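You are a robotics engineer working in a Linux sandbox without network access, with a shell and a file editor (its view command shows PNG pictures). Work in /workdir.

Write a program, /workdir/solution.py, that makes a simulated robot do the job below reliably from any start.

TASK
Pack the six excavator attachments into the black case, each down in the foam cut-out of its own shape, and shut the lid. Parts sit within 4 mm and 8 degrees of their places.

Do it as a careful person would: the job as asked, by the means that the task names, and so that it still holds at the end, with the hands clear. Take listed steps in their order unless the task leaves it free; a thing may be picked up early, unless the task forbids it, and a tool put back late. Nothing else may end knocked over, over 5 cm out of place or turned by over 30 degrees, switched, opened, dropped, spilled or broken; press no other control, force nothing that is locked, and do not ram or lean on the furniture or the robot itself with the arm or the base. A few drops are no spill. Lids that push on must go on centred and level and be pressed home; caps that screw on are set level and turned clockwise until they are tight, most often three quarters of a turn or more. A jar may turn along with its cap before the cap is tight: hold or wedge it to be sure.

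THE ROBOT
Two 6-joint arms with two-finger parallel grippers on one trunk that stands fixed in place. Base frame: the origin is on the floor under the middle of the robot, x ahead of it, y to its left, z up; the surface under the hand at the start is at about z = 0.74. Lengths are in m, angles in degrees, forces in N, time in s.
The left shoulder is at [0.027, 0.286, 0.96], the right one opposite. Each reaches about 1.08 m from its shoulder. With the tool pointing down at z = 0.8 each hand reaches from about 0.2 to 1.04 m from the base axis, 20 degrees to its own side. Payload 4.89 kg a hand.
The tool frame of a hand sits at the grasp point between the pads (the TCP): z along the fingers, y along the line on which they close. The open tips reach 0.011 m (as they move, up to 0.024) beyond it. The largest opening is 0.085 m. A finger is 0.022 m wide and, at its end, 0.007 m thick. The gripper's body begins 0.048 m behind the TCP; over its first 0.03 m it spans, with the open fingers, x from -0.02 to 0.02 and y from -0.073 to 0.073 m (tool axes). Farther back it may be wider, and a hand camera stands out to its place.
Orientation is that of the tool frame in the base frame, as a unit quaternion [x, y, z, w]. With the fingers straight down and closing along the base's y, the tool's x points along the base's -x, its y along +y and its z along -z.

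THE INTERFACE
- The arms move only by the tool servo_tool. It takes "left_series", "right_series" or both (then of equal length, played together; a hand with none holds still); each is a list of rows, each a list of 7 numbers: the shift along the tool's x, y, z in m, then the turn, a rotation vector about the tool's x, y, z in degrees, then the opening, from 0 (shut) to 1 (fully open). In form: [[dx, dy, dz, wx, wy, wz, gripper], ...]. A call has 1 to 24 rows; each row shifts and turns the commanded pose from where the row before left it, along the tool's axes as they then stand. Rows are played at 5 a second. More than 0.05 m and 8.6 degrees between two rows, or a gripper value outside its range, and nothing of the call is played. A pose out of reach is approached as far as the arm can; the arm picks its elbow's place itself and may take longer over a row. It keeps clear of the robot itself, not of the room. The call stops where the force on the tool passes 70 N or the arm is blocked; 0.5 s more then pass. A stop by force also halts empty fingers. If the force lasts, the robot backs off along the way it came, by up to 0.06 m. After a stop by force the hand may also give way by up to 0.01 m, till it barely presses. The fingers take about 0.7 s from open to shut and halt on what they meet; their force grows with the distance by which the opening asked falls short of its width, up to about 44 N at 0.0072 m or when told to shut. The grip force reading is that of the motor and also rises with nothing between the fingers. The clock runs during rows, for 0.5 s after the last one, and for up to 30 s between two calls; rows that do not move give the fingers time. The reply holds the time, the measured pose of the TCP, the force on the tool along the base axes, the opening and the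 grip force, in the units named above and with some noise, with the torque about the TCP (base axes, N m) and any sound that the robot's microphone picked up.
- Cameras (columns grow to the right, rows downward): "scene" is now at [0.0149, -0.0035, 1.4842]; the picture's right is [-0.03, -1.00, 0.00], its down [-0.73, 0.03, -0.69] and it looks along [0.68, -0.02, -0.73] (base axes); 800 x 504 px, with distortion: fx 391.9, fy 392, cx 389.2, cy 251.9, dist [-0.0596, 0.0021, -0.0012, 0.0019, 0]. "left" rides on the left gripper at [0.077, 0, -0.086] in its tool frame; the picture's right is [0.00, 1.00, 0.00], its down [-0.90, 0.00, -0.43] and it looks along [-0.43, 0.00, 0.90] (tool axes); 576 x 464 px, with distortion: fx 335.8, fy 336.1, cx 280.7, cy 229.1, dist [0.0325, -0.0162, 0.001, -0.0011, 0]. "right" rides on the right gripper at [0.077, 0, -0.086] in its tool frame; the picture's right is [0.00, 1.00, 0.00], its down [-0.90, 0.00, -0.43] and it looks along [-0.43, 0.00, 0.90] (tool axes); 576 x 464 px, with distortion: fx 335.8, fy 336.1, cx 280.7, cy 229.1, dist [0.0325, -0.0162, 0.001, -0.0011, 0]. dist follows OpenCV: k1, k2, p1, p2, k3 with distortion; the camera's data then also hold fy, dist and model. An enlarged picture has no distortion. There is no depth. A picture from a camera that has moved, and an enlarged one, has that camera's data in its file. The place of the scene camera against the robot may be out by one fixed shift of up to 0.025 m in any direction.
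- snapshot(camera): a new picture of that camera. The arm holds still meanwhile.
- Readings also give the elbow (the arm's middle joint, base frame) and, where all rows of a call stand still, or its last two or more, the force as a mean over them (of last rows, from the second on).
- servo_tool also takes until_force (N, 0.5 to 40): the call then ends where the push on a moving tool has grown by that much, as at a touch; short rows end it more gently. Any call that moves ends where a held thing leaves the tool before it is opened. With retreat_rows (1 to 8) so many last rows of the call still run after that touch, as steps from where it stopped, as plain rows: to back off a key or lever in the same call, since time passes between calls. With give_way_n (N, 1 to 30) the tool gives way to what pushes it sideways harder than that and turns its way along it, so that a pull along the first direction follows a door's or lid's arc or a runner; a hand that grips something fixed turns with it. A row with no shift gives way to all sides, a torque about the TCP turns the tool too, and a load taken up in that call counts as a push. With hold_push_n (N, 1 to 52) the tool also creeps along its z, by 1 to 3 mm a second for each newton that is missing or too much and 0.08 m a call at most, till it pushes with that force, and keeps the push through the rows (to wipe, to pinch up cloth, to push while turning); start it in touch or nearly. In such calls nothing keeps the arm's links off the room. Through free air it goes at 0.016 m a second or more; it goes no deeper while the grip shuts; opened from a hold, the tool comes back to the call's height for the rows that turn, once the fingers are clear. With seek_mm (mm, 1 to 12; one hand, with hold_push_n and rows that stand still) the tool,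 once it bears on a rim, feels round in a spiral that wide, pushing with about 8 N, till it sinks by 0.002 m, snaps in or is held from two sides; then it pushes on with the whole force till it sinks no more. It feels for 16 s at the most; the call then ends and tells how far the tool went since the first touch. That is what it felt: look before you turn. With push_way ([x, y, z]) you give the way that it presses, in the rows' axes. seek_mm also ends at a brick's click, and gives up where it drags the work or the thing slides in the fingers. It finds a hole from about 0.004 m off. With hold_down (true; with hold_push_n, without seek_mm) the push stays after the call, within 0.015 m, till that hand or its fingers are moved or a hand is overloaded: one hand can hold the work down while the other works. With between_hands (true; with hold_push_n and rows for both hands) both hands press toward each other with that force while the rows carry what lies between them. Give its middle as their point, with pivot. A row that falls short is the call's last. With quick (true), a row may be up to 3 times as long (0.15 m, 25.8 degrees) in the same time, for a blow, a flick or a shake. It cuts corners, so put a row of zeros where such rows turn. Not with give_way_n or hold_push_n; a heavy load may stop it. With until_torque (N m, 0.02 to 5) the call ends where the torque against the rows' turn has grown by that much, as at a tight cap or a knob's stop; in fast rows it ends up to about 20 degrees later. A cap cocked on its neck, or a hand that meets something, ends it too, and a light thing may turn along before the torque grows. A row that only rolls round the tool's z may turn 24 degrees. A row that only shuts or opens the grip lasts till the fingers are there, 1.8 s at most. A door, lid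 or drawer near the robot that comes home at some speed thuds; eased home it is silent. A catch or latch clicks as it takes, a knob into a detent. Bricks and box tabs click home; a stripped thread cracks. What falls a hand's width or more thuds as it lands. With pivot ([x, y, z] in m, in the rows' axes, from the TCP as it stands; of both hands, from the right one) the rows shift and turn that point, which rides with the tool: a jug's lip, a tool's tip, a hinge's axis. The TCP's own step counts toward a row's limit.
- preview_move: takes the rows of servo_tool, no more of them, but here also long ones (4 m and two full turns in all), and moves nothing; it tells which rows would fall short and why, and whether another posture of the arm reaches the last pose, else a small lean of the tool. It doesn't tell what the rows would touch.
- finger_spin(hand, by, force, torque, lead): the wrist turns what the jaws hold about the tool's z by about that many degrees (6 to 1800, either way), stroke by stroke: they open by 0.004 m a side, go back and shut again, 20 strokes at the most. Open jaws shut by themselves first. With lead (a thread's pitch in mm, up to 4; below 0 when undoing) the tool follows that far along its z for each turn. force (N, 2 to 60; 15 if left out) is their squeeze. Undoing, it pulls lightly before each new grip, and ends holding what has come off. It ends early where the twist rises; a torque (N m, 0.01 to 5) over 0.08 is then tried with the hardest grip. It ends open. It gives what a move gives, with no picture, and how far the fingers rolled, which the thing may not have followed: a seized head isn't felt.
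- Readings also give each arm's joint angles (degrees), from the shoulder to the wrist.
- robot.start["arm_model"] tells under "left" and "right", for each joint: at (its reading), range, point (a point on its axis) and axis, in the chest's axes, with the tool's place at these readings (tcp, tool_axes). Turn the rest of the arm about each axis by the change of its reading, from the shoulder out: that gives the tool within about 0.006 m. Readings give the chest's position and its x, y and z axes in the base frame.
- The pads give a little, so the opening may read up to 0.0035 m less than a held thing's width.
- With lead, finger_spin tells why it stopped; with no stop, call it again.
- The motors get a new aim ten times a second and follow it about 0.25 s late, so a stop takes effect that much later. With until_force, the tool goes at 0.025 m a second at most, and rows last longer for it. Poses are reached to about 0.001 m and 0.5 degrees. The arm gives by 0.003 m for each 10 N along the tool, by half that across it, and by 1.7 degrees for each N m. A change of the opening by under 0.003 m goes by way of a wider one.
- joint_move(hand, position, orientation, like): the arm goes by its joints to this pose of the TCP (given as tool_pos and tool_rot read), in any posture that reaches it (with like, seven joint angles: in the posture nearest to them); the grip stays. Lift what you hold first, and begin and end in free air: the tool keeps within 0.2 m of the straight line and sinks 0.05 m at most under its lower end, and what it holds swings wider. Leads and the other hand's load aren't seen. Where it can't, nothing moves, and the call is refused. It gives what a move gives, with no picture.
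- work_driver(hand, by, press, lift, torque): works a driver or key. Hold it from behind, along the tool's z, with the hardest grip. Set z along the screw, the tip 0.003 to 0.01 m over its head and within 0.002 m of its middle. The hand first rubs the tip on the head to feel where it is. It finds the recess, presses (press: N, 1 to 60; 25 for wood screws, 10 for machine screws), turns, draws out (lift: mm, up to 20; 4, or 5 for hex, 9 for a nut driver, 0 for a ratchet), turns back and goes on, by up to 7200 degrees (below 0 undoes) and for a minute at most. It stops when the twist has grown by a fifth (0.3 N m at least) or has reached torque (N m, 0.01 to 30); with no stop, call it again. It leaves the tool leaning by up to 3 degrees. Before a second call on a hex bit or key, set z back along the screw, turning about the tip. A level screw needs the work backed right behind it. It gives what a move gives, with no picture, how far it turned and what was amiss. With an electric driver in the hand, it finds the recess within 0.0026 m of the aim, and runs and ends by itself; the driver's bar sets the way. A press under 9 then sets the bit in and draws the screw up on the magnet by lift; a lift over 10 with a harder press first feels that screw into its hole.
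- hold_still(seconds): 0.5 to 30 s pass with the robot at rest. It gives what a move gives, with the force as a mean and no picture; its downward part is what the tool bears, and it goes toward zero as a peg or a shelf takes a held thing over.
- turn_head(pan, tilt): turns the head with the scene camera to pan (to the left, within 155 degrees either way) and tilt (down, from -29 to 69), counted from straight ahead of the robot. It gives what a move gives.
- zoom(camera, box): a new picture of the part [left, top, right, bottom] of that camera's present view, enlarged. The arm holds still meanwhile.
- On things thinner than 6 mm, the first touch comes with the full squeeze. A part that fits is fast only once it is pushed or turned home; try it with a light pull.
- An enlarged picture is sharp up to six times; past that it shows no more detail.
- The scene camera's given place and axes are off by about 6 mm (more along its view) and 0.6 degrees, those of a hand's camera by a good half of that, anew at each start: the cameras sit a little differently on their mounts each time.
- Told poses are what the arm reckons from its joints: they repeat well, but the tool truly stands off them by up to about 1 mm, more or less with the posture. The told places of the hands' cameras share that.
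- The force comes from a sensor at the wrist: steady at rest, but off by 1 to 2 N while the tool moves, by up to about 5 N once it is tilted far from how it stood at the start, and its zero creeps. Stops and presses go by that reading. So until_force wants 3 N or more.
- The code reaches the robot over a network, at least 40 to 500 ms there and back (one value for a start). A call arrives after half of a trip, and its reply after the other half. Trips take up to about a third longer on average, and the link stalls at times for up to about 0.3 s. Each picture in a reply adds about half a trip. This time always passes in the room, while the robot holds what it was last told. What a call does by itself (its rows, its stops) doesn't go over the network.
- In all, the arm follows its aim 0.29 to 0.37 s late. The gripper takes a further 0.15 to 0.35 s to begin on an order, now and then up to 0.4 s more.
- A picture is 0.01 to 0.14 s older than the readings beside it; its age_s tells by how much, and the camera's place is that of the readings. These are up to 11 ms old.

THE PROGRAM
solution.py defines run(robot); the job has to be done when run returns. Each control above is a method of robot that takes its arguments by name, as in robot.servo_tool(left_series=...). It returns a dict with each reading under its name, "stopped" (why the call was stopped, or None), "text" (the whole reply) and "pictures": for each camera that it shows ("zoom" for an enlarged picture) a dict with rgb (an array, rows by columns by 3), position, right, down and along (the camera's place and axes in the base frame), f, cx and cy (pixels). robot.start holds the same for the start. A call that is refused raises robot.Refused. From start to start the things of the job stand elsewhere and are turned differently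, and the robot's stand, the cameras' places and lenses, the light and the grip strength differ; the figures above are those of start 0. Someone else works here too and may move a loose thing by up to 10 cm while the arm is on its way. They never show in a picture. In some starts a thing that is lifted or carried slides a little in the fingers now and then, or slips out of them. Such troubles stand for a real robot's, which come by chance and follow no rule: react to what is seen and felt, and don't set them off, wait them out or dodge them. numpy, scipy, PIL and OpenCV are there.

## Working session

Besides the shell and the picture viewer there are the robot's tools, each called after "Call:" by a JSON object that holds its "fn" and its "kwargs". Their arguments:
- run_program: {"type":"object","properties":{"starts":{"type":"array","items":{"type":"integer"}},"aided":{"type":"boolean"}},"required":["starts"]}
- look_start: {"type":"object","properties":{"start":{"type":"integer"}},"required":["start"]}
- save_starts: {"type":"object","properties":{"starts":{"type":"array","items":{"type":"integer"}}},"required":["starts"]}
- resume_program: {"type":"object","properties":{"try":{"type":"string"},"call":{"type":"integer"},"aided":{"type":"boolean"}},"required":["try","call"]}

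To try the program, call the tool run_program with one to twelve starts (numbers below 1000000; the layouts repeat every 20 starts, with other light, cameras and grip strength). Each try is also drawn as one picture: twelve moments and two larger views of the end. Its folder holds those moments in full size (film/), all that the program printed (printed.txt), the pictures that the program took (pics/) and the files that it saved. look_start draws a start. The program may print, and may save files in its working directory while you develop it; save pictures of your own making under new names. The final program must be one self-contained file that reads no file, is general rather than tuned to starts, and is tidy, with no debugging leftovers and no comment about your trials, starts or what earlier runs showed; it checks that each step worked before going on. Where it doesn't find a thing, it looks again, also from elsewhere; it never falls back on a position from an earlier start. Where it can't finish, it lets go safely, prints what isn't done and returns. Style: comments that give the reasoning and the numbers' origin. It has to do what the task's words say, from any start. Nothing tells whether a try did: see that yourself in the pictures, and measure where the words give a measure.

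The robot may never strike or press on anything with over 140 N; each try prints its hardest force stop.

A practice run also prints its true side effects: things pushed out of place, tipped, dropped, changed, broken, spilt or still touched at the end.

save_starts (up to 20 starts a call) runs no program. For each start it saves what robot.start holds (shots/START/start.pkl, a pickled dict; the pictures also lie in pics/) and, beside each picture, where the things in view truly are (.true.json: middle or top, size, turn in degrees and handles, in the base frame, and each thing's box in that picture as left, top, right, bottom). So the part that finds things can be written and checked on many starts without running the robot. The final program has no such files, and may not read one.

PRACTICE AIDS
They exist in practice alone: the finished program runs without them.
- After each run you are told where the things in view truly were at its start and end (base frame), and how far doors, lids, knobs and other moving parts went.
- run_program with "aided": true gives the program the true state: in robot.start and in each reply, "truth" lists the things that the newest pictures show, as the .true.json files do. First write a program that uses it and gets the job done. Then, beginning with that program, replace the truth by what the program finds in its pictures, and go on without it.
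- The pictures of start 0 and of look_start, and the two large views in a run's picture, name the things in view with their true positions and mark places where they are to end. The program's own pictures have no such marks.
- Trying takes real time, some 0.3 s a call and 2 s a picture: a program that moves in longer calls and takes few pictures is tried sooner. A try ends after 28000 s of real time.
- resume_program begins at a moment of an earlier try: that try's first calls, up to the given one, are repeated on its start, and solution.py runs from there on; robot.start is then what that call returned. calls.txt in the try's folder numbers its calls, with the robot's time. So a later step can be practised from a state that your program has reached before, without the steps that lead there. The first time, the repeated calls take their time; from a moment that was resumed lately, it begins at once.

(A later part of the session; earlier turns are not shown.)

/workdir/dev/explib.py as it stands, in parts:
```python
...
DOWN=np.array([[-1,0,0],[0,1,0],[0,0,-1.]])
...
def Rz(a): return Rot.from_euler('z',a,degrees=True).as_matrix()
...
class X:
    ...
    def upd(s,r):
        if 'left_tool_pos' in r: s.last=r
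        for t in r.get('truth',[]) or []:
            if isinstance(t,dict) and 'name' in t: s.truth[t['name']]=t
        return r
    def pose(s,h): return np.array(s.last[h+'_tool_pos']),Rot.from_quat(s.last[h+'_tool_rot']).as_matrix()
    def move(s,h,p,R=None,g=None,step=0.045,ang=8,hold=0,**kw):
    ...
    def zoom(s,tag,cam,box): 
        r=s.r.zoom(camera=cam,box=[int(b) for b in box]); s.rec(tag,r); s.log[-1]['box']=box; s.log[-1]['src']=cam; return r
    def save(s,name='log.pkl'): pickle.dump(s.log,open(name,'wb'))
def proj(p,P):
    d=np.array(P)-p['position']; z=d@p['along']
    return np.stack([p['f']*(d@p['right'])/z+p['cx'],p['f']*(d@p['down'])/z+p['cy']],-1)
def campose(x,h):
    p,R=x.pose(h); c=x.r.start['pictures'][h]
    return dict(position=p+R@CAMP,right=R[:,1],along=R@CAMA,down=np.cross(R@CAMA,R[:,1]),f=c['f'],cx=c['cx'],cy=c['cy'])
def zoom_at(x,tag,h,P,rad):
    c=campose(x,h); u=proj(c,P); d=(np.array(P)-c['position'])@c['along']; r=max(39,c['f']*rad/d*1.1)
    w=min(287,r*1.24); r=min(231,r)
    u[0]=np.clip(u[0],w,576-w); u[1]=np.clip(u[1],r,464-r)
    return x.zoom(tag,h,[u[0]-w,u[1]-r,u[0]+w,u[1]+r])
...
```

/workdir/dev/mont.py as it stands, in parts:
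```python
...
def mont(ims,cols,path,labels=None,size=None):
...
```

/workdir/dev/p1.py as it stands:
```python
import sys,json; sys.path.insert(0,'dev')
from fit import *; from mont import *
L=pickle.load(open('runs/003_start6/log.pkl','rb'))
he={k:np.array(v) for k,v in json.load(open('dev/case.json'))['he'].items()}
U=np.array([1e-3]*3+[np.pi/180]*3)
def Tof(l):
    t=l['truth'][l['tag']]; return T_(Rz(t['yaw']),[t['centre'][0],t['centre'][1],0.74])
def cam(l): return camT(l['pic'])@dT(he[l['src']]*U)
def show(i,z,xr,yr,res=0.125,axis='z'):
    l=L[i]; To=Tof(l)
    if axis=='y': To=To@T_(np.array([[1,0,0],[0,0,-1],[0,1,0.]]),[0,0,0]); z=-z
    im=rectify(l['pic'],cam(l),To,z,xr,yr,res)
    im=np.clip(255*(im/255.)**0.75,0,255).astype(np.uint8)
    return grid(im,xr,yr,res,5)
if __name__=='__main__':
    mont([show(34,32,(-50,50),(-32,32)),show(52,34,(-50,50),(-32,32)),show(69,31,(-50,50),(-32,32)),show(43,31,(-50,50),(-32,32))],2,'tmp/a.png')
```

```bash
cd /workdir && cat dev/explib.py dev/fit.py dev/c2.py dev/mont.py dev/geo.py
```

```text
import numpy as np, pickle, time, cv2
from scipy.spatial.transform import Rotation as Rot
DOWN=np.array([[-1,0,0],[0,1,0],[0,0,-1.]])
CAMP=np.array([0.077,0,-0.086]); CAMA=np.array([-0.4302,0,0.9027])
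def Rz(a): return Rot.from_euler('z',a,degrees=True).as_matrix()
def Ry(a): return Rot.from_euler('y',a,degrees=True).as_matrix()
def Rx(a): return Rot.from_euler('x',a,degrees=True).as_matrix()
class X:
    def __init__(s,robot):
        s.r=robot; s.last=robot.start; s.log=[]; s.truth={}
        s.grip={h:min(1,robot.start[h+'_opening']/0.085) for h in('left','right')}
        s.upd(robot.start)
    def upd(s,r):
        if 'left_tool_pos' in r: s.last=r
        for t in r.get('truth',[]) or []:
            if isinstance(t,dict) and 'name' in t: s.truth[t['name']]=t
        return r
    def pose(s,h): return np.array(s.last[h+'_tool_pos']),Rot.from_quat(s.last[h+'_tool_rot']).as_matrix()
    def move(s,h,p,R=None,g=None,step=0.045,ang=8,hold=0,**kw):
        p0,R0=s.pose(h); p=np.array(p,float)
        if R is None: R=R0
        if g is not None: s.grip[h]=g
        rv=Rot.from_matrix(R0.T@R).as_rotvec()
        n=int(max(1,np.ceil(np.linalg.norm(p-p0)/step),np.ceil(np.degrees(np.linalg.norm(rv))/ang)))
        rows=[];Rk=R0
        for k in range(n):
            rows.append([*map(float,Rk.T@(p-p0)/n),*map(float,np.degrees(rv/n)),float(s.grip[h])])
            Rk=Rk@Rot.from_rotvec(rv/n).as_matrix()
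        rows+= [[0,0,0,0,0,0,float(s.grip[h])]]*hold
        for i in range(0,len(rows),24):
            r=s.upd(s.r.servo_tool(**{h+'_series':rows[i:i+24]},**kw))
            if r['stopped']: print('stopped',r['stopped']); break
        p1,R1=s.pose(h)
        print('move',h,np.round(p,4),'err',np.round((p1-p)*1000,1),round(np.degrees(Rot.from_matrix(R1.T@R).magnitude()),2),'t',r['t'],'q',r[h+'_joint angles'],'F',r[h+'_ft_force'],'op',r[h+'_opening'],r[h+'_grip_force'],list(r['pictures']))
        return r
    def lookpose(s,target,dist,yaw,tilt=0):
        R=Rz(yaw)@DOWN@Ry(tilt)
        c=np.array(target)-R@CAMA*dist
        return c-R@CAMP,R
    def rec(s,tag,r):
        s.upd(r)
        for c,p in r['pictures'].items():
            s.log.append(dict(tag=tag,cam=c,pic=p,read={k:v for k,v in s.last.items() if k not in('pictures','truth','text')},truth=dict(s.truth)))
    def snap(s,tag,cam): s.rec(tag,s.r.snapshot(camera=cam))
    def zoom(s,tag,cam,box): 
        r=s.r.zoom(camera=cam,box=[int(b) for b in box]); s.rec(tag,r); s.log[-1]['box']=box; s.log[-1]['src']=cam; return r
    def save(s,name='log.pkl'): pickle.dump(s.log,open(name,'wb'))
def proj(p,P):
    d=np.array(P)-p['position']; z=d@p['along']
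    return np.stack([p['f']*(d@p['right'])/z+p['cx'],p['f']*(d@p['down'])/z+p['cy']],-1)
def campose(x,h):
    p,R=x.pose(h); c=x.r.start['pictures'][h]
    return dict(position=p+R@CAMP,right=R[:,1],along=R@CAMA,down=np.cross(R@CAMA,R[:,1]),f=c['f'],cx=c['cx'],cy=c['cy'])
def zoom_at(x,tag,h,P,rad):
    c=campose(x,h); u=proj(c,P); d=(np.array(P)-c['position'])@c['along']; r=max(39,c['f']*rad/d*1.1)
    w=min(287,r*1.24); r=min(231,r)
    u[0]=np.clip(u[0],w,576-w); u[1]=np.clip(u[1],r,464-r)
    return x.zoom(tag,h,[u[0]-w,u[1]-r,u[0]+w,u[1]+r])
def goyaw(x,h,p,yaw,tilt=0):
    # turn by way of the middle yaw
    p0,R0=x.pose(h); y0=np.degrees(np.arctan2(-R0[1,0],-R0[0,0]))
    if abs(yaw-y0)>170: x.move(h,(p0+p)/2,Rz((yaw+y0)/2)@DOWN)
    x.move(h,p,Rz(yaw)@DOWN@Ry(tilt),hold=1)
import sys; sys.path.insert(0,'dev')
from geo import *
from scipy.optimize import least_squares
def prep(p):
    if 'g' not in p: p['g']=cv2.GaussianBlur(np.sqrt(p['rgb'].astype(np.float32)/255+0.01),(0,0),0.7)
    return p['g']
def search(p,u,n,R,K=1,minG=0.004,pol=None):
    g=prep(p); s=np.arange(-R-1,R+1.01,0.5); t=np.stack([-n[:,1],n[:,0]],1)
    acc=0
    for k in(-2,-1,0,1,2):
        q=(u[:,None]+n[:,None]*s[None,:,None]+k*t[:,None]).astype(np.float32)
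        acc=acc+cv2.remap(g,q[...,0],q[...,1],cv2.INTER_LINEAR,borderMode=cv2.BORDER_REPLICATE)
    acc/=5; d=acc[:,2:]-acc[:,:-2]; s=s[1:-1]
    G=np.sqrt((d**2).mean(2))
    if pol is not None:
        G=np.where((pol[:,None]*d.sum(2))<0,0,G)
    pk=(G[:,1:-1]>G[:,:-2])&(G[:,1:-1]>=G[:,2:])&(G[:,1:-1]>minG)
    sc=np.where(pk,G[:,1:-1]**0.7*np.exp(-0.5*(s[1:-1]/(0.55*R))**2),0)
    j=sc.argmax(1)+1; i=np.arange(len(u)); a,b,c=G[i,j-1],G[i,j],G[i,j+1]
    off=s[j]+0.25*(a-c)/np.minimum(a-2*b+c,-1e-9)
    return off,np.where(sc.max(1)>0,b,0)
def inpoly(poly,q):
    a=poly;b=np.roll(poly,-1,0)
    c=((a[:,1]>q[:,None,1])!=(b[:,1]>q[:,None,1]))&(q[:,None,0]<(b[:,0]-a[:,0])*(q[:,None,1]-a[:,1])/(b[:,1]-a[:,1]+1e-12)+a[:,0])
    return c.sum(1)%2==1
def ccw(p):
    p=np.array(p,float); q=np.roll(p,-1,0)
    return p if (p[:,0]*q[:,1]-p[:,1]*q[:,0]).sum()>0 else p[::-1]
def fingermask(p,Tc_told,P):
    # rough: finger boxes in the camera frame
    d=(P-Tc_told[:3,3])@Tc_told[:3,:3]; x=np.abs(d[:,0]/d[:,2]); y=d[:,1]/d[:,2]
    return (y>0.14)&(x>0.27)
import sys; sys.path.insert(0,'dev')
from fit import *; from mont import *
import json,os
L=pickle.load(open('runs/003_start6/log.pkl','rb'))
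V=[l for l in L if l['tag'].startswith('case')]
raw=dict(
 breaker=[(-132,36),(-129,33),(-119,33),(-119,30.5),(-111,30.5),(-111,35),(-58,35),(-29,42.5),(-29,46),(-22,46),(-22,49),(12,49),(12,59.5),(-22,59.5),(-22,62.5),(-29,62.5),(-29,66),(-52,73),(-111,73),(-111,78),(-119,78),(-119,75),(-129,75),(-132,72)],
 bucket=[(35.5,49.5),(40.5,30.5),(58,20.5),(128.5,20.5),(128.5,24),(110.5,28),(76,68),(78,71),(78,79),(75,82),(45,82),(42.5,79),(42.5,71),(45,68.5)],
 ripper=[(-120,-83.5),(-117,-86.5),(-85,-86.5),(-81.5,-83.5),(-81.5,-73.5),(-79.5,-73.5),(-79.5,-65),(-87.5,-65),(-96.5,-28),(-91,-13),(-69,6.5),(-71,11),(-104,4),(-119,-23),(-119.5,-65),(-122,-65),(-122,-73.5),(-120,-73.5)],
 compactor=[(-51.5,-83),(-2,-83),(-2,-5.5),(-51.5,-5.5)],
 magnet=[(40.7+29*np.cos(a),-54.3+29*np.sin(a)) for a in np.radians(np.arange(16)*22.5+11.25)],
 coupler=[(93,-61),(95,-65),(122,-77),(126.5,-76.5),(127,-74),(138.5,-71.5),(138.5,-56),(127.5,-59),(127.5,-40.5),(138.5,-38.5),(138.5,-22.5),(127.5,-25.5),(126,-22),(113,-16),(108,-16.5),(95,-27),(93,-32)])
if os.path.exists('dev/case.json'): S=json.load(open('dev/case.json')); polys={k:np.array(v) for k,v in S['polys'].items()}; sc=np.array(S['sc']); he={k:np.array(v) for k,v in S['he'].items()}; cp=np.array(S['cp']); dv=np.array(S['dv'])
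else:
    polys={k:ccw((np.array(v)-[1.0,1.3])/1.015) for k,v in raw.items()}
    sc=np.array([28,10,150.3,105.3,143.7,98.7,32.]) ; he={'left':np.zeros(6),'right':np.zeros(6)}; cp=np.zeros(6); dv=np.zeros((len(V),6))
names=list(polys)
Tc0=T_(Rz(-90),[0.699,-0.108,0.74])
U=np.array([1e-3]*3+[np.pi/180]*3)
def edges(polys,sc):
    A=[];B=[];kind=[]
    zt,zf,ox,oy,ix,iy,zr=sc
    for i,n in enumerate(names):
        p=polys[n];q=np.roll(p,-1,0)
        for z,k in((zt,0),(zf,1)):
            A.append(np.c_[p,np.full(len(p),z)]);B.append(np.c_[q,np.full(len(p),z)]);kind+=[(k,i)]*len(p)
    for x,y,k in((ox,oy,2),(ix,iy,3)):
        p=np.array([(-x,-y),(x,-y),(x,y),(-x,y)]);q=np.roll(p,-1,0)
        A.append(np.c_[p,np.full(4,zr)]);B.append(np.c_[q,np.full(4,zr)]);kind+=[(k,-1)]*4
    return np.vstack(A)/1000,np.vstack(B)/1000,np.array(kind)
def rel(l,k,he,cp,dv):
    return np.linalg.inv(Tc0@dT(cp*U))@T_(np.eye(3),dv[k,:3]*1e-3)@camT(l['pic'])@dT(he[l['src']]*U)@dT(np.r_[0,0,0,dv[k,3:]]*U)
def measure(Rmm):
    A,B,kind=edges(polys,sc); M=[]
    ln=np.linalg.norm(B-A,axis=1); e=[];t=[]
    for i,l in enumerate(ln):
        n=max(1,int(l/0.002)); e+=[i]*n; t+=list((np.arange(n)+.5)/n)
    e=np.array(e);t=np.array(t); P=A[e]+(B-A)[e]*t[:,None]; D=(B-A)[e]/ln[e,None]; out=np.stack([D[:,1],-D[:,0],0*D[:,0]],1)
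    for k,l in enumerate(V):
        p=l['pic'];T=rel(l,k,he,cp,dv);c=T[:3,3]
        u=proj(p,T,P); ok=(u[:,0]>6)&(u[:,0]<p['rgb'].shape[1]-7)&(u[:,1]>6)&(u[:,1]<p['rgb'].shape[0]-7)&~fingermask(p,T,P)
        ray=(c-P)/(c-P)[:,2:3]; side=(ray*out).sum(1); kk=kind[e,0]; pol=np.zeros(len(P))
        for i,n in enumerate(names):
            m=(kk==1)&(kind[e,1]==i); ok[m]&=inpoly(polys[n],(P[m]+ray[m]*(sc[0]-sc[1])/1000)[:,:2]*1000)&(side[m]<-0.08)
        ok&=~((kk==0)&(side<0.02)&(side>-0.1)); ok&=~((kk==3)&(side<0.02)); ok&=~((kk==2)&(side>-0.02))
        lid=P+ray*0.215; ok&=lid[:,1]<0.14
        d=proj(p,T,P+D*1e-4)-u; d/=np.linalg.norm(d,axis=1)[:,None]; n=np.stack([d[:,1],-d[:,0]],1)
        n*=np.sign((n*(proj(p,T,P+out*1e-4)-u)).sum(1))[:,None]
        pol=np.select([kk==1,(kk==0)&(side>0),(kk==3),(kk==0)],[-1,-1,1,1],0)
        R=max(2.5,Rmm*1e-3*p['f']/np.linalg.norm(c-[0,0,0.03]))
        off,G=search(p,u[ok],n[ok],R,pol=pol[ok],minG=0.006)
        g=G>0; M.append((e[ok][g],t[ok][g],(u[ok]+n[ok]*off[:,None])[g],n[ok][g],np.minimum(1,G[g]/0.03)))
    return M
def pack(shape): return np.concatenate([he['left'],he['right'],cp,dv.ravel(),sc]+([polys[n].ravel() for n in names] if shape else []))
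def unpack(x,shape):
    h={'left':x[:6],'right':x[6:12]};c=x[12:18];o=18+dv.size;d=x[18:o].reshape(-1,6);s=x[o:o+7];o+=7;pl=dict(polys)
    if shape:
        for n in names: pl[n]=x[o:o+polys[n].size].reshape(-1,2);o+=polys[n].size
    return h,c,d,s,pl
def resview(k,M,h,c,d,A,B):
    e,t,u,n,w=M[k]; P=A[e]+(B-A)[e]*t[:,None]
    return ((proj(V[k]['pic'],rel(V[k],k,h,c,d),P)-u)*n).sum(1)
def solve(M,shape,sig):
    global he,cp,dv,sc,polys
    x=pack(shape);x0=x.copy();x0[:18+dv.size]=0; o=18+dv.size; x0[o+2:o+4]=150.3,105.3; x0[o+6]=32
    ps=np.concatenate([[4,4,4,.5,.5,.5]*2,[2,2,.02,.01,.01,1],[.5,.5,.5,.08,.08,.08]*len(V),[2,2,2,2,2,2,.01],np.full(len(x)-o-7,1.5)])
    for it in range(2):
        h,c,d,s,pl=unpack(x,shape);A,B,_=edges(pl,s)
        r=[resview(k,M,h,c,d,A,B) for k in range(len(V))]; ofs=np.cumsum([0]+[len(a) for a in r]); r=np.concatenate(r)
        J=np.zeros((len(r),len(x)),np.float32)
        for j in range(len(x)):
            y=x.copy();y[j]+=1e-3;h,c,d,s,pl=unpack(y,shape);A1,B1=(A,B) if j<o else edges(pl,s)[:2]
            for k in (range(len(V)) if not 18<=j<o else [(j-18)//6]):
                J[ofs[k]:ofs[k+1],j]=(resview(k,M,h,c,d,A1,B1)-r[ofs[k]:ofs[k+1]])/1e-3
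        w=np.concatenate([m[4] for m in M])/(1+(r/sig)**2)**2/1.0**2
        H=(J.T*w.astype(np.float32))@J+np.diag(1/ps**2); x=x-np.linalg.solve(H,J.T@(w*r)+(x-x0)/ps**2)
    he,cp,dv,sc,polys=unpack(x,shape)
    print(len(r),'mad',np.median(abs(r)).round(3),'sc',sc.round(2),'cp',cp.round(2),{k:v.round(2) for k,v in he.items()},flush=True)
if __name__=='__main__':
    for R,shape,sig in eval(sys.argv[1]): solve(measure(R),shape,sig)
    json.dump(dict(polys={k:v.tolist() for k,v in polys.items()},sc=sc.tolist(),he={k:v.tolist() for k,v in he.items()},cp=cp.tolist(),dv=dv.tolist()),open('dev/case.json','w'))
    np.set_printoptions(suppress=True,linewidth=200); print(dv.round(2)[[0,5,10,15,20,21,22,23,24,25,26,27,28,29,30,31]])
import cv2,numpy as np
def mont(ims,cols,path,labels=None,size=None):
    ims=[np.ascontiguousarray(i) for i in ims]
    if size: ims=[cv2.resize(i,size,interpolation=cv2.INTER_AREA) for i in ims]
    H=max(i.shape[0] for i in ims); W=max(i.shape[1] for i in ims)
    rows=(len(ims)+cols-1)//cols
    out=np.zeros((rows*H,cols*W,3),np.uint8)
    for k,i in enumerate(ims):
        r,c=divmod(k,cols); out[r*H:r*H+i.shape[0],c*W:c*W+i.shape[1]]=i
        if labels is not None: cv2.putText(out,str(labels[k]),(c*W+4,r*H+18),0,0.6,(255,0,255),2)
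    cv2.imwrite(path,out[:,:,::-1])
import numpy as np, cv2, pickle
from scipy.spatial.transform import Rotation as Rot
def Rz(a): return Rot.from_euler('z',a,degrees=True).as_matrix()
def T_(R,p):
    T=np.eye(4);T[:3,:3]=R;T[:3,3]=p;return T
def dT(v): return T_(Rot.from_rotvec(v[3:6]).as_matrix(),v[:3])
def camT(p):
    R=np.stack([p['right'],p['down'],p['along']],1); u,_,vt=np.linalg.svd(R)
    return T_(u@vt,p['position'])
def proj(p,Tc,P):
    d=(P-Tc[:3,3])@Tc[:3,:3]
    return np.stack([p['f']*d[...,0]/d[...,2]+p['cx'],p['f']*d[...,1]/d[...,2]+p['cy']],-1)
def rectify(p,Tc,To,z,xr,yr,res):
    xs=np.arange(xr[0],xr[1],res); ys=np.arange(yr[1],yr[0],-res)
    X,Y=np.meshgrid(xs,ys); P=np.stack([X,Y,np.full_like(X,z)],-1)/1000
    u=proj(p,np.linalg.inv(To)@Tc,P).astype(np.float32)
    return cv2.remap(p['rgb'],u[...,0],u[...,1],cv2.INTER_CUBIC)
def grid(im,xr,yr,res,step=10):
    im=im.copy(); o=im.copy()
    for x in range(int(np.ceil(xr[0]/step))*step,int(xr[1]),step):
        c=int(round((x-xr[0])/res)); cv2.line(o,(c,0),(c,im.shape[0]),(0,255,255),1)
    for y in range(int(np.ceil(yr[0]/step))*step,int(yr[1]),step):
        r=int(round((yr[1]-y)/res)); cv2.line(o,(0,r),(im.shape[1],r),(0,255,255),1)
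    im=cv2.addWeighted(im,0.78,o,0.22,0)
    for x in range(int(np.ceil(xr[0]/step))*step,int(xr[1]),step):
        c=int(round((x-xr[0])/res)); cv2.putText(im,str(x),(c-10,12),0,0.38,(0,255,255),1)
    for y in range(int(np.ceil(yr[0]/step))*step,int(yr[1]),step):
        r=int(round((yr[1]-y)/res)); cv2.putText(im,str(y),(0,r+4),0,0.38,(0,255,255),1)
    return im
```

```bash
cd /workdir && cat dev/pm.py dev/e3.py; ls shots/0 shots/0/pics; cat shots/0/pics/000_scene.json; python3 -c "
import pickle
s=pickle.load(open('shots/0/start.pkl','rb'))
print(s.keys()); print(s['text'][:1500]); print({k:(v if k!='rgb' else v.shape) for k,v in s['pictures']['scene'].items()})
"; cat runs/004_start6/calls.txt | head -30
```

```text
import sys,json,os; sys.path.insert(0,'dev')
from p1 import *
from shape import *
class Par:
    def __init__(s,vals): s.v=vals
    def __call__(s,k,d): return s.v.setdefault(k,float(d))
    def poly(s,k,pts): return [(s(f'{k}{i}x',x),s(f'{k}{i}y',y)) for i,(x,y) in enumerate(pts)]
def breaker(p):
    m=p('mid',16); S=[]
    ch=rrect(p('c0',-70),p('c1',-57),-p('cy',18),p('cy',18))
    for s in(1,-1):
        S+=[Solid('z',m+s*p('ci',10),m+s*p('co',14),ch),Solid('z',m-p('pz',14.6),m+p('pz',14.6),ring(p('px',-64.3),s*p('py',11),p('pr',3),12))]
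    S+=[Solid('z',m-p('plz',16),m+p('plz',16),rect(p('c1',-57),p('b0',-52),-p('ply',22),p('ply',22)))]
    b=[(p('b0',0),p('by',17)),(p('b1',10),p('by',17)),(p('b2',30),p('b2y',10))]
    S+=[Solid('z',m-p('bz',15),m+p('bz',15),b+[(x,-y) for x,y in b[::-1]])]
    S+=[Solid('x',p('b2',0),p('col',36),ring(0,m,p('colr',7),12)),Solid('x',p('col',0),p('ch',62),ring(0,m,p('chr',4),12))]
    S+=[Solid('z',m,m+p('lz',15.3),rect(p('l0',-39),p('l1',-7.5),-p('ly',6),p('ly',6)))]
    for k,x in enumerate((-45,-23,1)):
        for s in(1,-1): S+=[Solid('z',m,m+p('boz',16),ring(p(f'bo{k}',x),s*p('boy',12),p('bor',1.9),6))]
    return S
def ripper(p):
    m=p('mid',16.3); S=[]
    ch=rrect(p('c0',-46.7),p('c1',-33.8),p('cy0',-13.2),p('cy1',22.5))
    for s,y in((1,15.6),(-1,-6.4)):
        S+=[Solid('z',m+s*p('ci',11.8),m+s*p('co',15.8),ch),Solid('z',m-p('pz',16.3),m+p('pz',16.3),ring(p('px',-41.1),p(f'py{s}',y),p('pr',3),12))]
    S+=[Solid('z',m-p('plz',16),m+p('plz',16),rect(p('c1',0),p('b0',-27.8),p('pl0',-15.2),p('pl1',24.6)))]
    a=p.poly('a',[(10.3,2.9),(14.2,21.6),(27.7,-3.8),(39,8),(42.8,-24),(46.3,-22.5)])
    S+=[Solid('z',m-p('sz',12),m+p('sz',12),[(p('b0',0),p('s0',-7.2)),a[0],a[1],(p('b0',0),p('s1',22.5))])]
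    S+=[Solid('z',m-p('sz',12),m+p('sz',12),[a[0],a[2],a[3],a[1]])]
    S+=[Solid('z',m-p('tz',7.5),m+p('tz',7.5),[a[2],a[4],a[5],a[3]])]
    S+=[Solid('z',m-p('rz',15),m+p('rz',15),[(p('b0',0),p('r0',-3.2))]+p.poly('r',[(7.8,6.8),(9.8,17.8)])+[(p('b0',0),p('r1',18.6))])]
    return S
def bucket(p):
    m=p('mid',17); S=[]
    o=p.poly('o',[(-43.8,0),(-39.7,-18.8),(-22.9,-29),(31,-28.7),(24,-16.8)])+[(p('o5',-8.5),p('top',18.8)),(p('o6',-33.8),p('top',0))]
    S+=[Solid('z',m-p('h',17),m+p('h',17),o)]
    ch=rrect(p('c0',-36.7),p('c1',-5.7),p('top',0),p('cy1',28.6),3)
    for s,x in((1,-31.2),(-1,-11.2)):
        S+=[Solid('z',m+s*p('ci',9.5),m+s*p('co',13),ch),Solid('z',m-p('pz',13.5),m+p('pz',13.5),ring(p(f'px{s}',x),p('py',23.8),p('pr',3),12))]
    t=p.poly('t',[(26,-28.7),(45,-28.5),(45,-27.6),(26,-22.7)])
    for s in(-1,0,1): S+=[Solid('z',m+s*p('tp',12)-p('th',3.5),m+s*p('tp',12)+p('th',3.5),t)]
    return S
def coupler(p):
    m=p('mid',15.8); S=[]
    o=[(p('o0',-26),p('bot',-10.3)),(p('o1',20),p('bot',0))]+p.poly('o',[(23.6,-9.2),(25.4,-6.6),(28.6,1.8),(29,5.3),(27.3,8.4),(18.9,17.4),(15.8,19.8)])+[(p('o2',12.5),p('top',20.6)),(p('o3',-13.5),p('top',0))]+p.poly('q',[(-16.9,19.5),(-19,16.9),(-28,-6.4),(-28.1,-9)])
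    for s,x in((1,-10.8),(-1,11.3)):
        S+=[Solid('z',m+s*p('ci',11.5),m+s*p('co',15.5),o),Solid('z',m-p('pz',16),m+p('pz',16),ring(p(f'px{s}',x),p('py',13.7),p('pr',3),12))]
    S+=[Solid('z',m-p('hz',11.5),m+p('hz',0),[(p('h0',-25.5),-9),(p('h1',-23.7),p('hy',-21)),(p('h2',-11.1),p('hy',0)),(p('h3',-15.3),-9)])]
    S+=[Solid('z',m-p('hz',11.5),m+p('hz',0),[(p('k0',7),-9),(p('k1',9.4),p('hy',-21)),(p('k2',21.9),p('hy',0)),(p('k3',17.4),-9)])]
    S+=[Solid('z',m-p('ci',0),m+p('ci',0),rect(p('i0',-18),p('i1',18),p('i2',-6),p('i3',9)))]
    return S
def compactor(p):
    b=[(p('b0',30),p('z0',0)),(p('b1',37),p('z1',5)),(p('b2',36),p('z2',7))]
    S=[Solid('y',-p('by',23),p('by',23),b+[(-x,z) for x,z in b[::-1]])]
    w=[(p('w0',27.5),p('wz0',10)),(p('w0',0),p('wz1',13)),(p('w1',20),p('top',34))]
    ch=rrect(-p('cx',16.5),p('cx',0),p('top',0),p('cz',46))
    for s in(1,-1):
        S+=[Solid('y',s*p('wi',19),s*p('wo',22),w+[(-x,z) for x,z in w[::-1]]),Solid('y',s*p('ci',9),s*p('co',13),ch),Solid('y',-p('py',13.6),p('py',0),ring(s*p('px',11),p('pz',40.5),p('pr',3),12))]
    S+=[Solid('z',p('t0',30),p('top',0),rect(-p('w1',0),p('w1',0),-p('wo',0),p('wo',0)))]
    return S
def magnet(p):
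    return [Solid('z',p('z0',0),p('z1',21),ring(0,0,p('r',27),32)),Solid('z',10,p('z2',36),ring(0,0,p('r2',11),20)),Solid('z',10,p('z3',43.5),ring(0,0,p('r3',4),12))]
M={'breaker attachment':breaker,'ripper attachment':ripper,'trench bucket':bucket,'quick coupler':coupler,'plate compactor':compactor,'lifting magnet':magnet}
def fitpart(name,sched,vals=None):
    V=[l for l in L if l['tag']==name]; fn=M[name]; vals=dict(vals or {}); base={}; fn(Par(base)); fn(Par(vals)); keys=list(base)
    x=np.r_[np.zeros(6),np.zeros(6*len(V)),[vals[k] for k in keys]]; o=6+6*len(V); x0=np.r_[np.zeros(o),[base[k] for k in keys]]
    ps=np.r_[[1,1,.3,.3,.3,.5],[.4,.4,.4,.05,.05,.05]*len(V),np.full(len(keys),1.0)]
    def rel(x,k): d=x[6+6*k:12+6*k]; return np.linalg.inv(Tof(V[k])@dT(x[:6]*U))@T_(np.eye(3),d[:3]*1e-3)@cam(V[k])@dT(np.r_[0,0,0,d[3:]]*U)
    def shp(x,like=None): return Shape(fn(Par(dict(zip(keys,x[o:])))),0.001,like)
    for Rmm,sig,shape in sched:
        S=shp(x); Ms=[]
        for k,l in enumerate(V):
            p=l['pic'];T=rel(x,k);i,sil=S.seen(T[:3,3]);u=proj(p,T,S.P[i]);d=proj(p,T,S.P[i]+S.D[i]*1e-4)-u;d/=np.linalg.norm(d,axis=1)[:,None];n=np.c_[d[:,1],-d[:,0]]
            off,G=search(p,u,n,max(2.5,Rmm*1e-3*p['f']/np.linalg.norm(T[:3,3])),minG=0.006)
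            g=(G>0)&(u.min(1)>5)&(u[:,0]<570)&(u[:,1]<455)
            Ms.append((i[g],(u+n*off[:,None])[g],n[g],(np.minimum(1,G/0.04)*np.where(sil,1,.5))[g],np.linalg.norm(T[:3,3])/p['f']*1000))
        res=lambda x,S:np.concatenate([((proj(V[k]['pic'],rel(x,k),S.P[m[0]])-m[1])*m[2]).sum(1)*m[4] for k,m in enumerate(Ms)])
        r=res(x,S); J=np.zeros((len(r),len(x)))
        for j in range(len(x) if shape else o):
            y=x.copy();y[j]+=1e-3;J[:,j]=(res(y,S if j<o else shp(y,S))-r)/1e-3
        dx=np.zeros(len(x)); q=ps.copy()
        if not shape: q[o:]=1e-4; x1=np.r_[x0[:o],x[o:]]
        else: x1=x0
        for it in range(5):
            w=np.concatenate([m[3] for m in Ms])/(1+((r+J@dx)/sig)**2)**2/0.4**2
            dx=-np.linalg.solve((J.T*w)@J+np.diag(1/q**2),J.T@(w*r)+(x-x1)/q**2)
        x=x+dx
    print(name,'mad',np.median(abs(r)).round(3),'pose',x[:6].round(2)); vals=dict(zip(keys,x[o:].round(2).tolist())); print({k:round(v,1) for k,v in vals.items()})
    S=shp(x); ims=[]
    for k,l in enumerate(V):
        im=l['pic']['rgb'].copy();T=rel(x,k);i,sil=S.seen(T[:3,3])
        for u in proj(l['pic'],T,S.P[i]): cv2.circle(im,tuple(np.round(u*8).astype(int)),7,(0,255,255),-1,cv2.LINE_AA,3)
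        ims.append(im)
    return vals,ims
if __name__=='__main__':
    out={};IM=[]
    for n in M:
        out[n],ims=fitpart(n,[(2.5,1.5,0),(2,1,0),(2,1,1),(1.5,.7,1),(1,.5,1),(1,.4,1),(.7,.3,1),(.7,.3,1)]); IM+=[ims[1],ims[-2]]
    json.dump(out,open('dev/parts.json','w')); mont(IM,4,'tmp/a.png',size=(420,338))
def run(robot):
    x=X(robot)
    for h in('left','right'):
        p,R=x.pose(h); x.move(h,[p[0],p[1],1.08])
    x.move('right',[0.5,-0.5,1.1])
    sc=robot.start['pictures']['scene']
    P=np.array([0.5,0.1,1.12]); ray=P+[0.04,0,0.07]-sc['position']; ray/=np.linalg.norm(ray)
    y=np.cross([0,0,1],ray); y/=np.linalg.norm(y); R=np.stack([-ray,y,np.cross(-ray,y)],1)
    u=proj(sc,P-R[:,2]*0.09)
    box=[u[0]-110,max(0,u[1]-85),u[0]+110,max(0,u[1]-85)+170]
    for g in(1,0.6,0.35,0):
        x.move('left',P,R,g=g,hold=5); x.zoom('grip','scene',box); x.zoom('own','left',[0,0,576,464])
    x.move('left',P,R@Rz(90),g=0.4,hold=5); x.zoom('grip','scene',box)
    x.move('left',[0.5,0.35,1.1],DOWN,g=1)
    # lid
    H=np.array([0.86,-0.11,0.98])
    for yaw,tilt,d in[(0,0,0.22),(80,0,0.22),(0,25,0.25)]:
        p,R=x.lookpose(H,d,yaw,tilt); x.move('right',p,R,hold=1); zoom_at(x,'lid','right',H,0.06);zoom_at(x,'lid','right',H,0.2)
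    x.move('right',[0.75,-0.5,1.1],Rz(80)@DOWN)
    p,R=x.lookpose([0.84,-0.26,0.87],0.32,88,-35); x.move('right',p,R,hold=1); zoom_at(x,'lid','right',[0.84,-0.26,0.87],0.15)
    x.move('right',[0.75,-0.5,1.1],DOWN,g=0)
    # push the lid from behind
    piv=np.array([0.807,-0.109,0.772])
    x.move('right',[0.915,-0.2,1.1],DOWN@Ry(-10))
    x.move('right',[0.915,-0.2,0.975],DOWN@Ry(-10))
    for xx in np.arange(0.90,0.72,-0.015):
        r=x.move('right',[xx,-0.2,0.975],step=0.005,hold=4)
        r=x.upd(robot.snapshot(camera='scene')); print('   lid',x.truth['attachment case lid']['now'],x.truth['attachment case']['centre'])
        if x.truth['attachment case lid']['now']<40: break
    x.move('right',[xx,-0.2,1.1]);x.move('right',[0.6,-0.45,1.1],DOWN)
    print(robot.hold_still(seconds=3)['text'])
    x.zoom('end','scene',[320,130,490,320]); print(x.truth['attachment case lid'])
    x.save()
shots/0:
pics
start.pkl

shots/0/pics:
000_left.json
000_left.png
000_left.true.json
000_right.json
000_right.png
000_right.true.json
000_scene.json
000_scene.png
000_scene.true.json
{"position": [0.0149, -0.0035, 1.4842], "right": [-0.0349, -0.9994, 0.0], "down": [-0.7279, 0.0255, -0.6853], "along": [0.6848, -0.024, -0.7283], "f": 391.9, "cx": 389.2, "cy": 251.9, "fy": 392.0, "dist": [-0.0596, 0.0021, -0.0012, 0.0019, 0], "model": "radial", "age_s": 0.05}dict_keys(['stopped', 'text', 't', 'left_tool_pos', 'left_tool_rot', 'left_ft_force', 'left_moment', 'left_opening', 'left_grip_force', 'left_joint angles', 'left_elbow', 'right_tool_pos', 'right_tool_rot', 'right_ft_force', 'right_moment', 'right_opening', 'right_grip_force', 'right_joint angles', 'right_elbow', 'chest position', 'chest axes', 'head pan, tilt', 'pictures', 'arm_model'])
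t: 0.0
left_tool_pos: [0.6274, 0.1402, 1.0607]
left_tool_rot: [0.0, 1.0, 0.0, 0.0]
left_ft_force: [0.0, 0.0, 0.0]
left_moment: [0.0, 0.0, 0.0]
left_opening: 0.0853
left_grip_force: 0.0
left_joint angles: [14.0, 18.0, 0.0, 81.1, 99.0, 90.0, 14.0]
left_elbow: [0.1862, 0.3811, 1.3641]
right_tool_pos: [0.6245, -0.4396, 0.9846]
right_tool_rot: [0.0, 1.0, 0.0, 0.0]
right_ft_force: [0.0, 0.0, 0.0]
right_moment: [0.0, 0.0, 0.0]
right_opening: 0.0853
right_grip_force: 0.1
right_joint angles: [-15.7, 11.7, 0.0, 100.7, 112.4, 90.0, -15.7]
right_elbow: [0.1449, -0.4371, 1.3759]
chest position: [-0.0001, 0.0, 0.9601]
chest axes: [[1.0, 0.0, 0.0], [0.0, 1.0, 0.0], [0.0, 0.0, 1.0]]
head pan, tilt: [-2.0, 46.7]
{'position': array([ 0.0149, -0.0035,  1.4842]), 'right': array([-0.0349, -0.9994,  0.    ]), 'down': array([-0.7279,  0.0255, -0.6853]), 'along': array([ 0.6848, -0.024 , -0.7283]), 'f': 391.9, 'cx': 389.2, 'cy': 251.9, 'fy': 392.0, 'dist': array([-0.0596,  0.0021, -0.0012,  0.0019,  0.    ]), 'model': 'radial', 'age_s': 0.05, 'rgb': (504, 800, 3)}
1 1.4 s servo_tool
2 2.5 s servo_tool
3 4.1 s servo_tool
4 6.7 s servo_tool
5 6.8 s zoom
6 6.9 s zoom
7 8.9 s servo_tool
8 9.0 s zoom
9 9.1 s zoom
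10 11.1 s servo_tool
11 11.2 s zoom
12 11.3 s zoom
13 13.4 s servo_tool
14 13.4 s zoom
15 13.6 s zoom
16 17.8 s servo_tool
17 17.9 s zoom
18 20.9 s servo_tool
19 24.5 s servo_tool
20 24.6 s zoom
21 24.7 s zoom
22 25.7 s servo_tool
23 25.8 s zoom
24 25.9 s zoom
25 26.9 s servo_tool
26 27.0 s zoom
27 27.1 s zoom
28 30.1 s servo_tool
29 32.0 s servo_tool
30 32.1 s zoom
```

```bash
cd /workdir && cat > dev/m0.py <<'E'
import sys,pickle; sys.path.insert(0,'dev')
from mont import *
ims=[pickle.load(open(f'shots/{i}/start.pkl','rb'))['pictures']['scene']['rgb'][40:400,100:700] for i in range(20)]
mont(ims[:9],3,'tmp/a.png',list(range(9)))
mont(ims[9:],3,'tmp/b.png',list(range(9,20)))
E
python3 dev/m0.py
```

```text
(no output)
```

View /workdir/tmp/a.png

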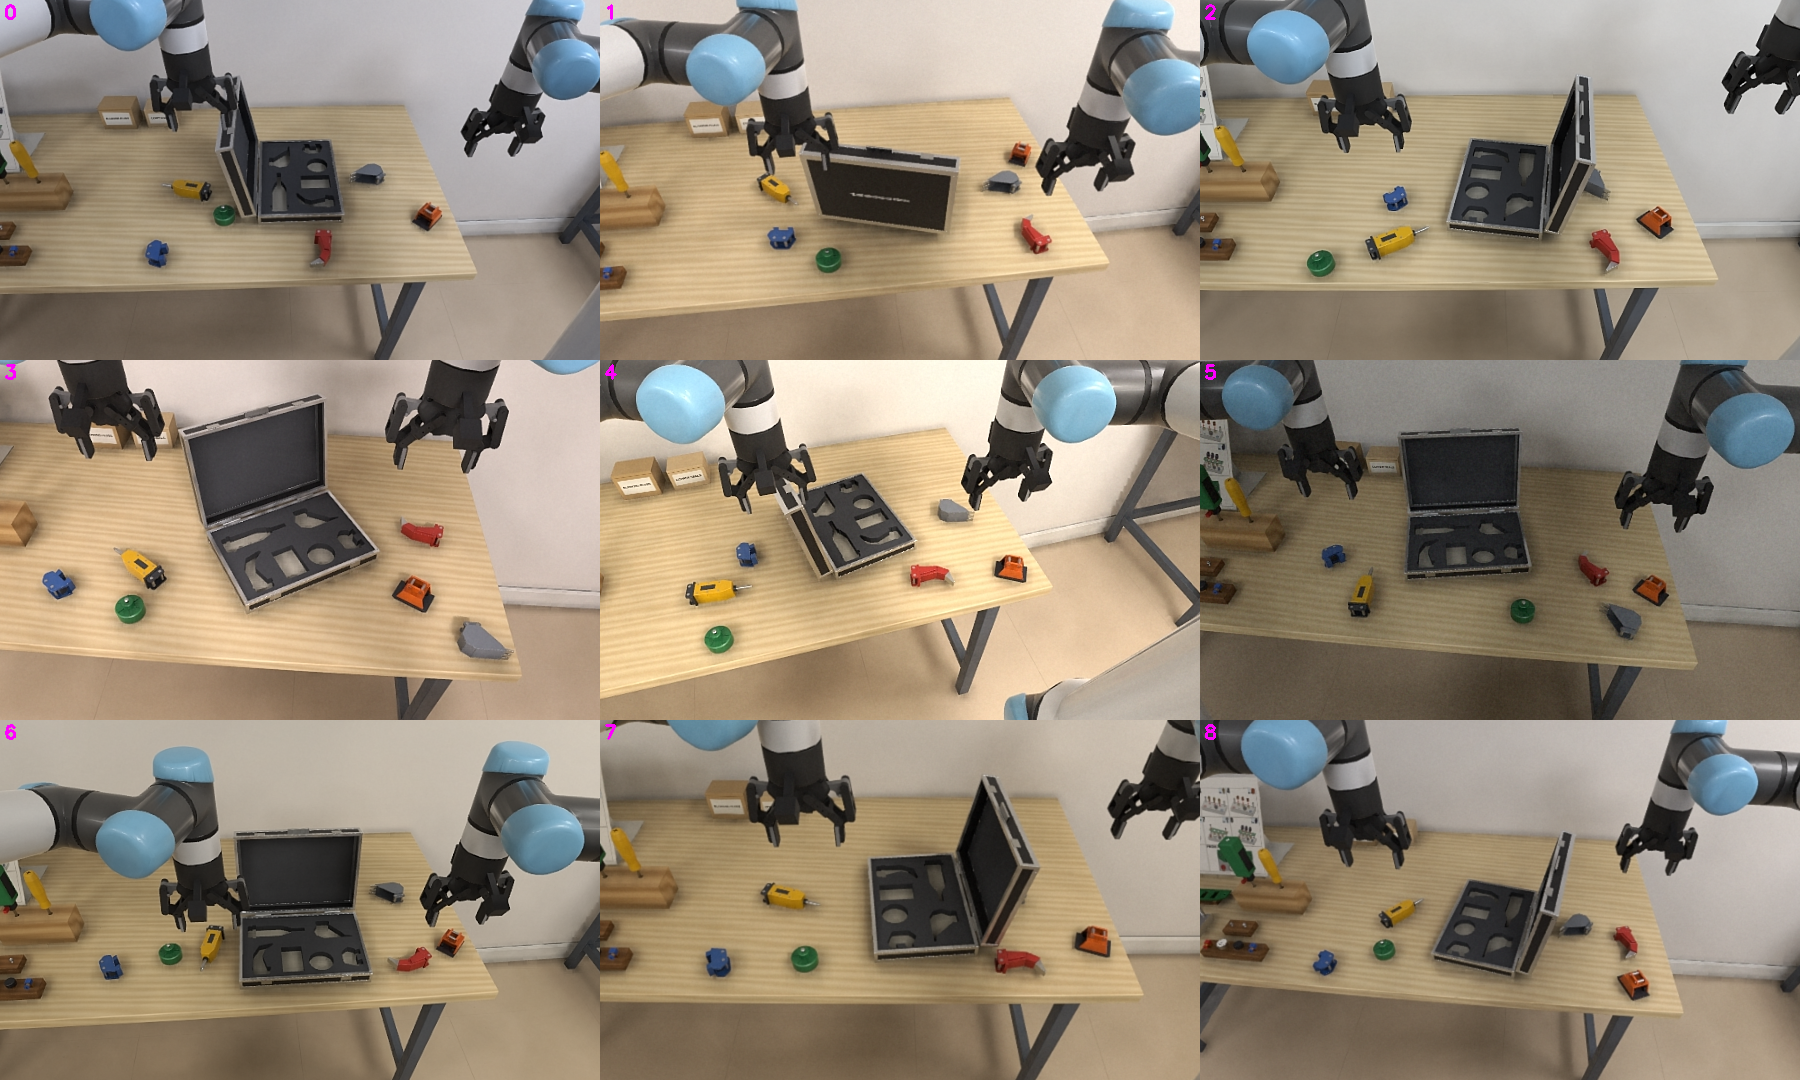

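View /workdir/tmp/b.png

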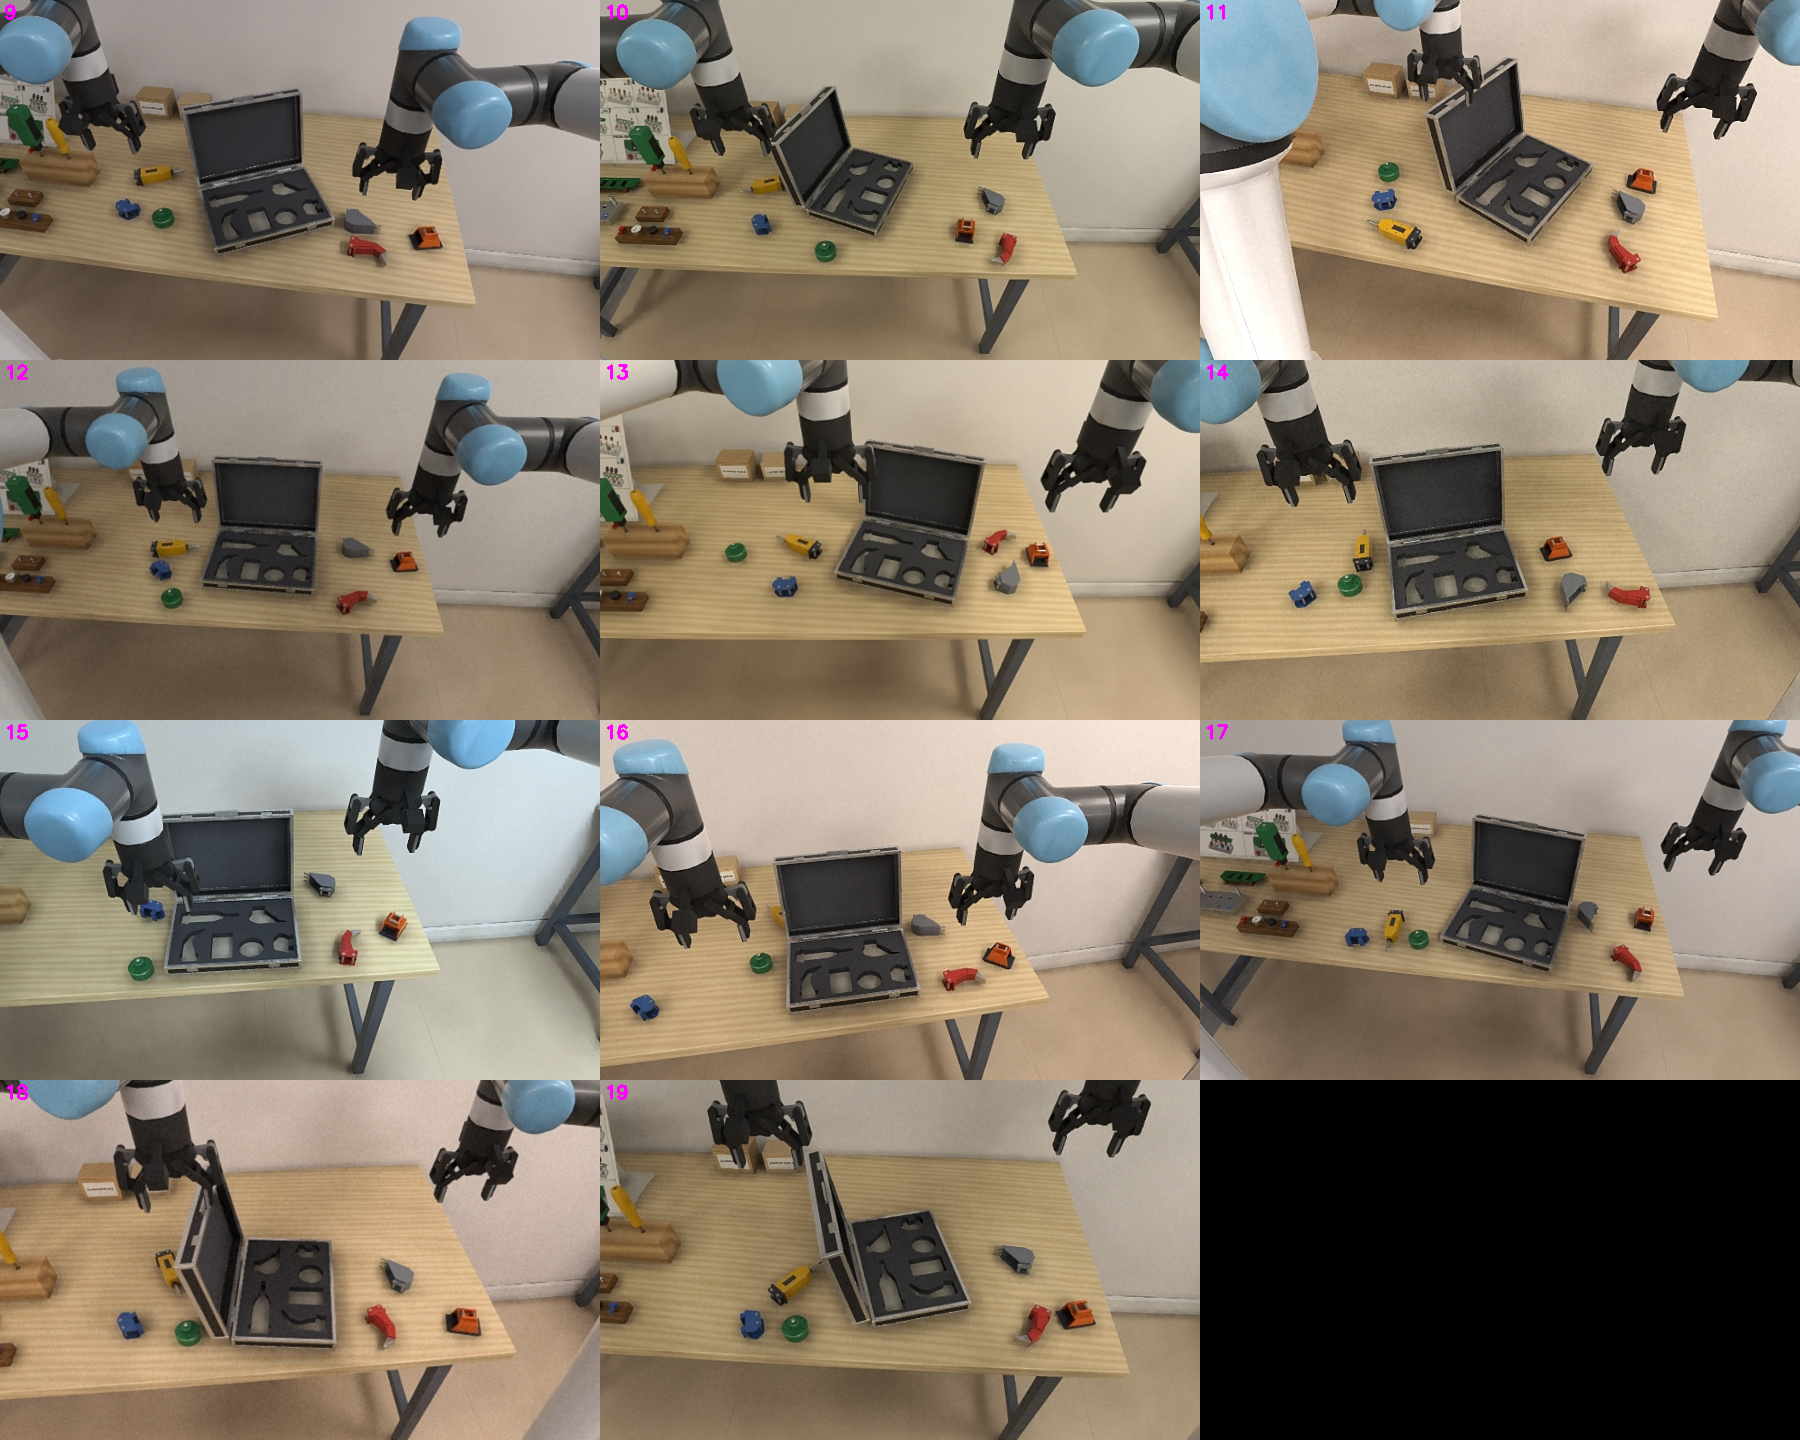

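```bash
cd /workdir && cat > dev/e4.py <<'E'
def run(robot):
    x=X(robot)
    for h in('left','right'):
        p,R=x.pose(h); x.move(h,[p[0],p[1],1.15])
        x.last={**robot.start,**x.last} if h=='left' else x.last
    x.upd(robot.hold_still(seconds=0.5))
    x.move('left',[0.62,0.36,1.15],Rz(-90)@DOWN,hold=1); x.upd(robot.hold_still(seconds=0.5))
    x.move('right',[0.62,-0.36,1.15],Rz(90)@DOWN,hold=1); x.upd(robot.hold_still(seconds=0.5))
    sc=robot.start['pictures']['scene']
    u=proj(sc,np.array([(a,b,0.74) for a in(0.38,1.1) for b in(-0.62,0.62)]))
    box=[max(0,u[:,0].min()),max(0,u[:,1].min()),min(800,u[:,0].max()),min(504,u[:,1].max())]
    x.zoom('wide','scene',box)
    for h in('left','right'): x.zoom('wide',h,[0,0,576,464])
    for n in['breaker attachment','trench bucket','ripper attachment','plate compactor','lifting magnet','quick coupler']:
        if n not in x.truth: print('unseen',n); continue
        P=np.array(x.truth[n]['centre'])+np.r_[np.random.uniform(-.015,.015,2),0]
        u=proj(sc,P); r=sc['f']*0.1/((P-sc['position'])@sc['along'])
        x.zoom(n,'scene',[max(0,u[0]-r*1.58),u[1]-r,min(800,u[0]+r*1.58),u[1]+r])
        for h in('left','right'):
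            u=proj(campose(x,h),P)
            if 20<u[0]<556 and 20<u[1]<400: zoom_at(x,n,h,P,0.09)
    x.save()
    for k in range(3):
        r=robot.servo_tool(left_series=[[0,0,0,0,0,0,1]]*2); print('zero',r['left_tool_pos'],r['left_tool_rot'])
    for k in range(4):
        r=robot.servo_tool(left_series=[[0.0004,0,0,0,0,0.2,1]]+[[0,0,0,0,0,0,1]]); print('step',r['left_tool_pos'],r['left_tool_rot'])
    print(r['text'])
E
cat dev/explib.py dev/e4.py > solution.py
```

```text
(no output)
```

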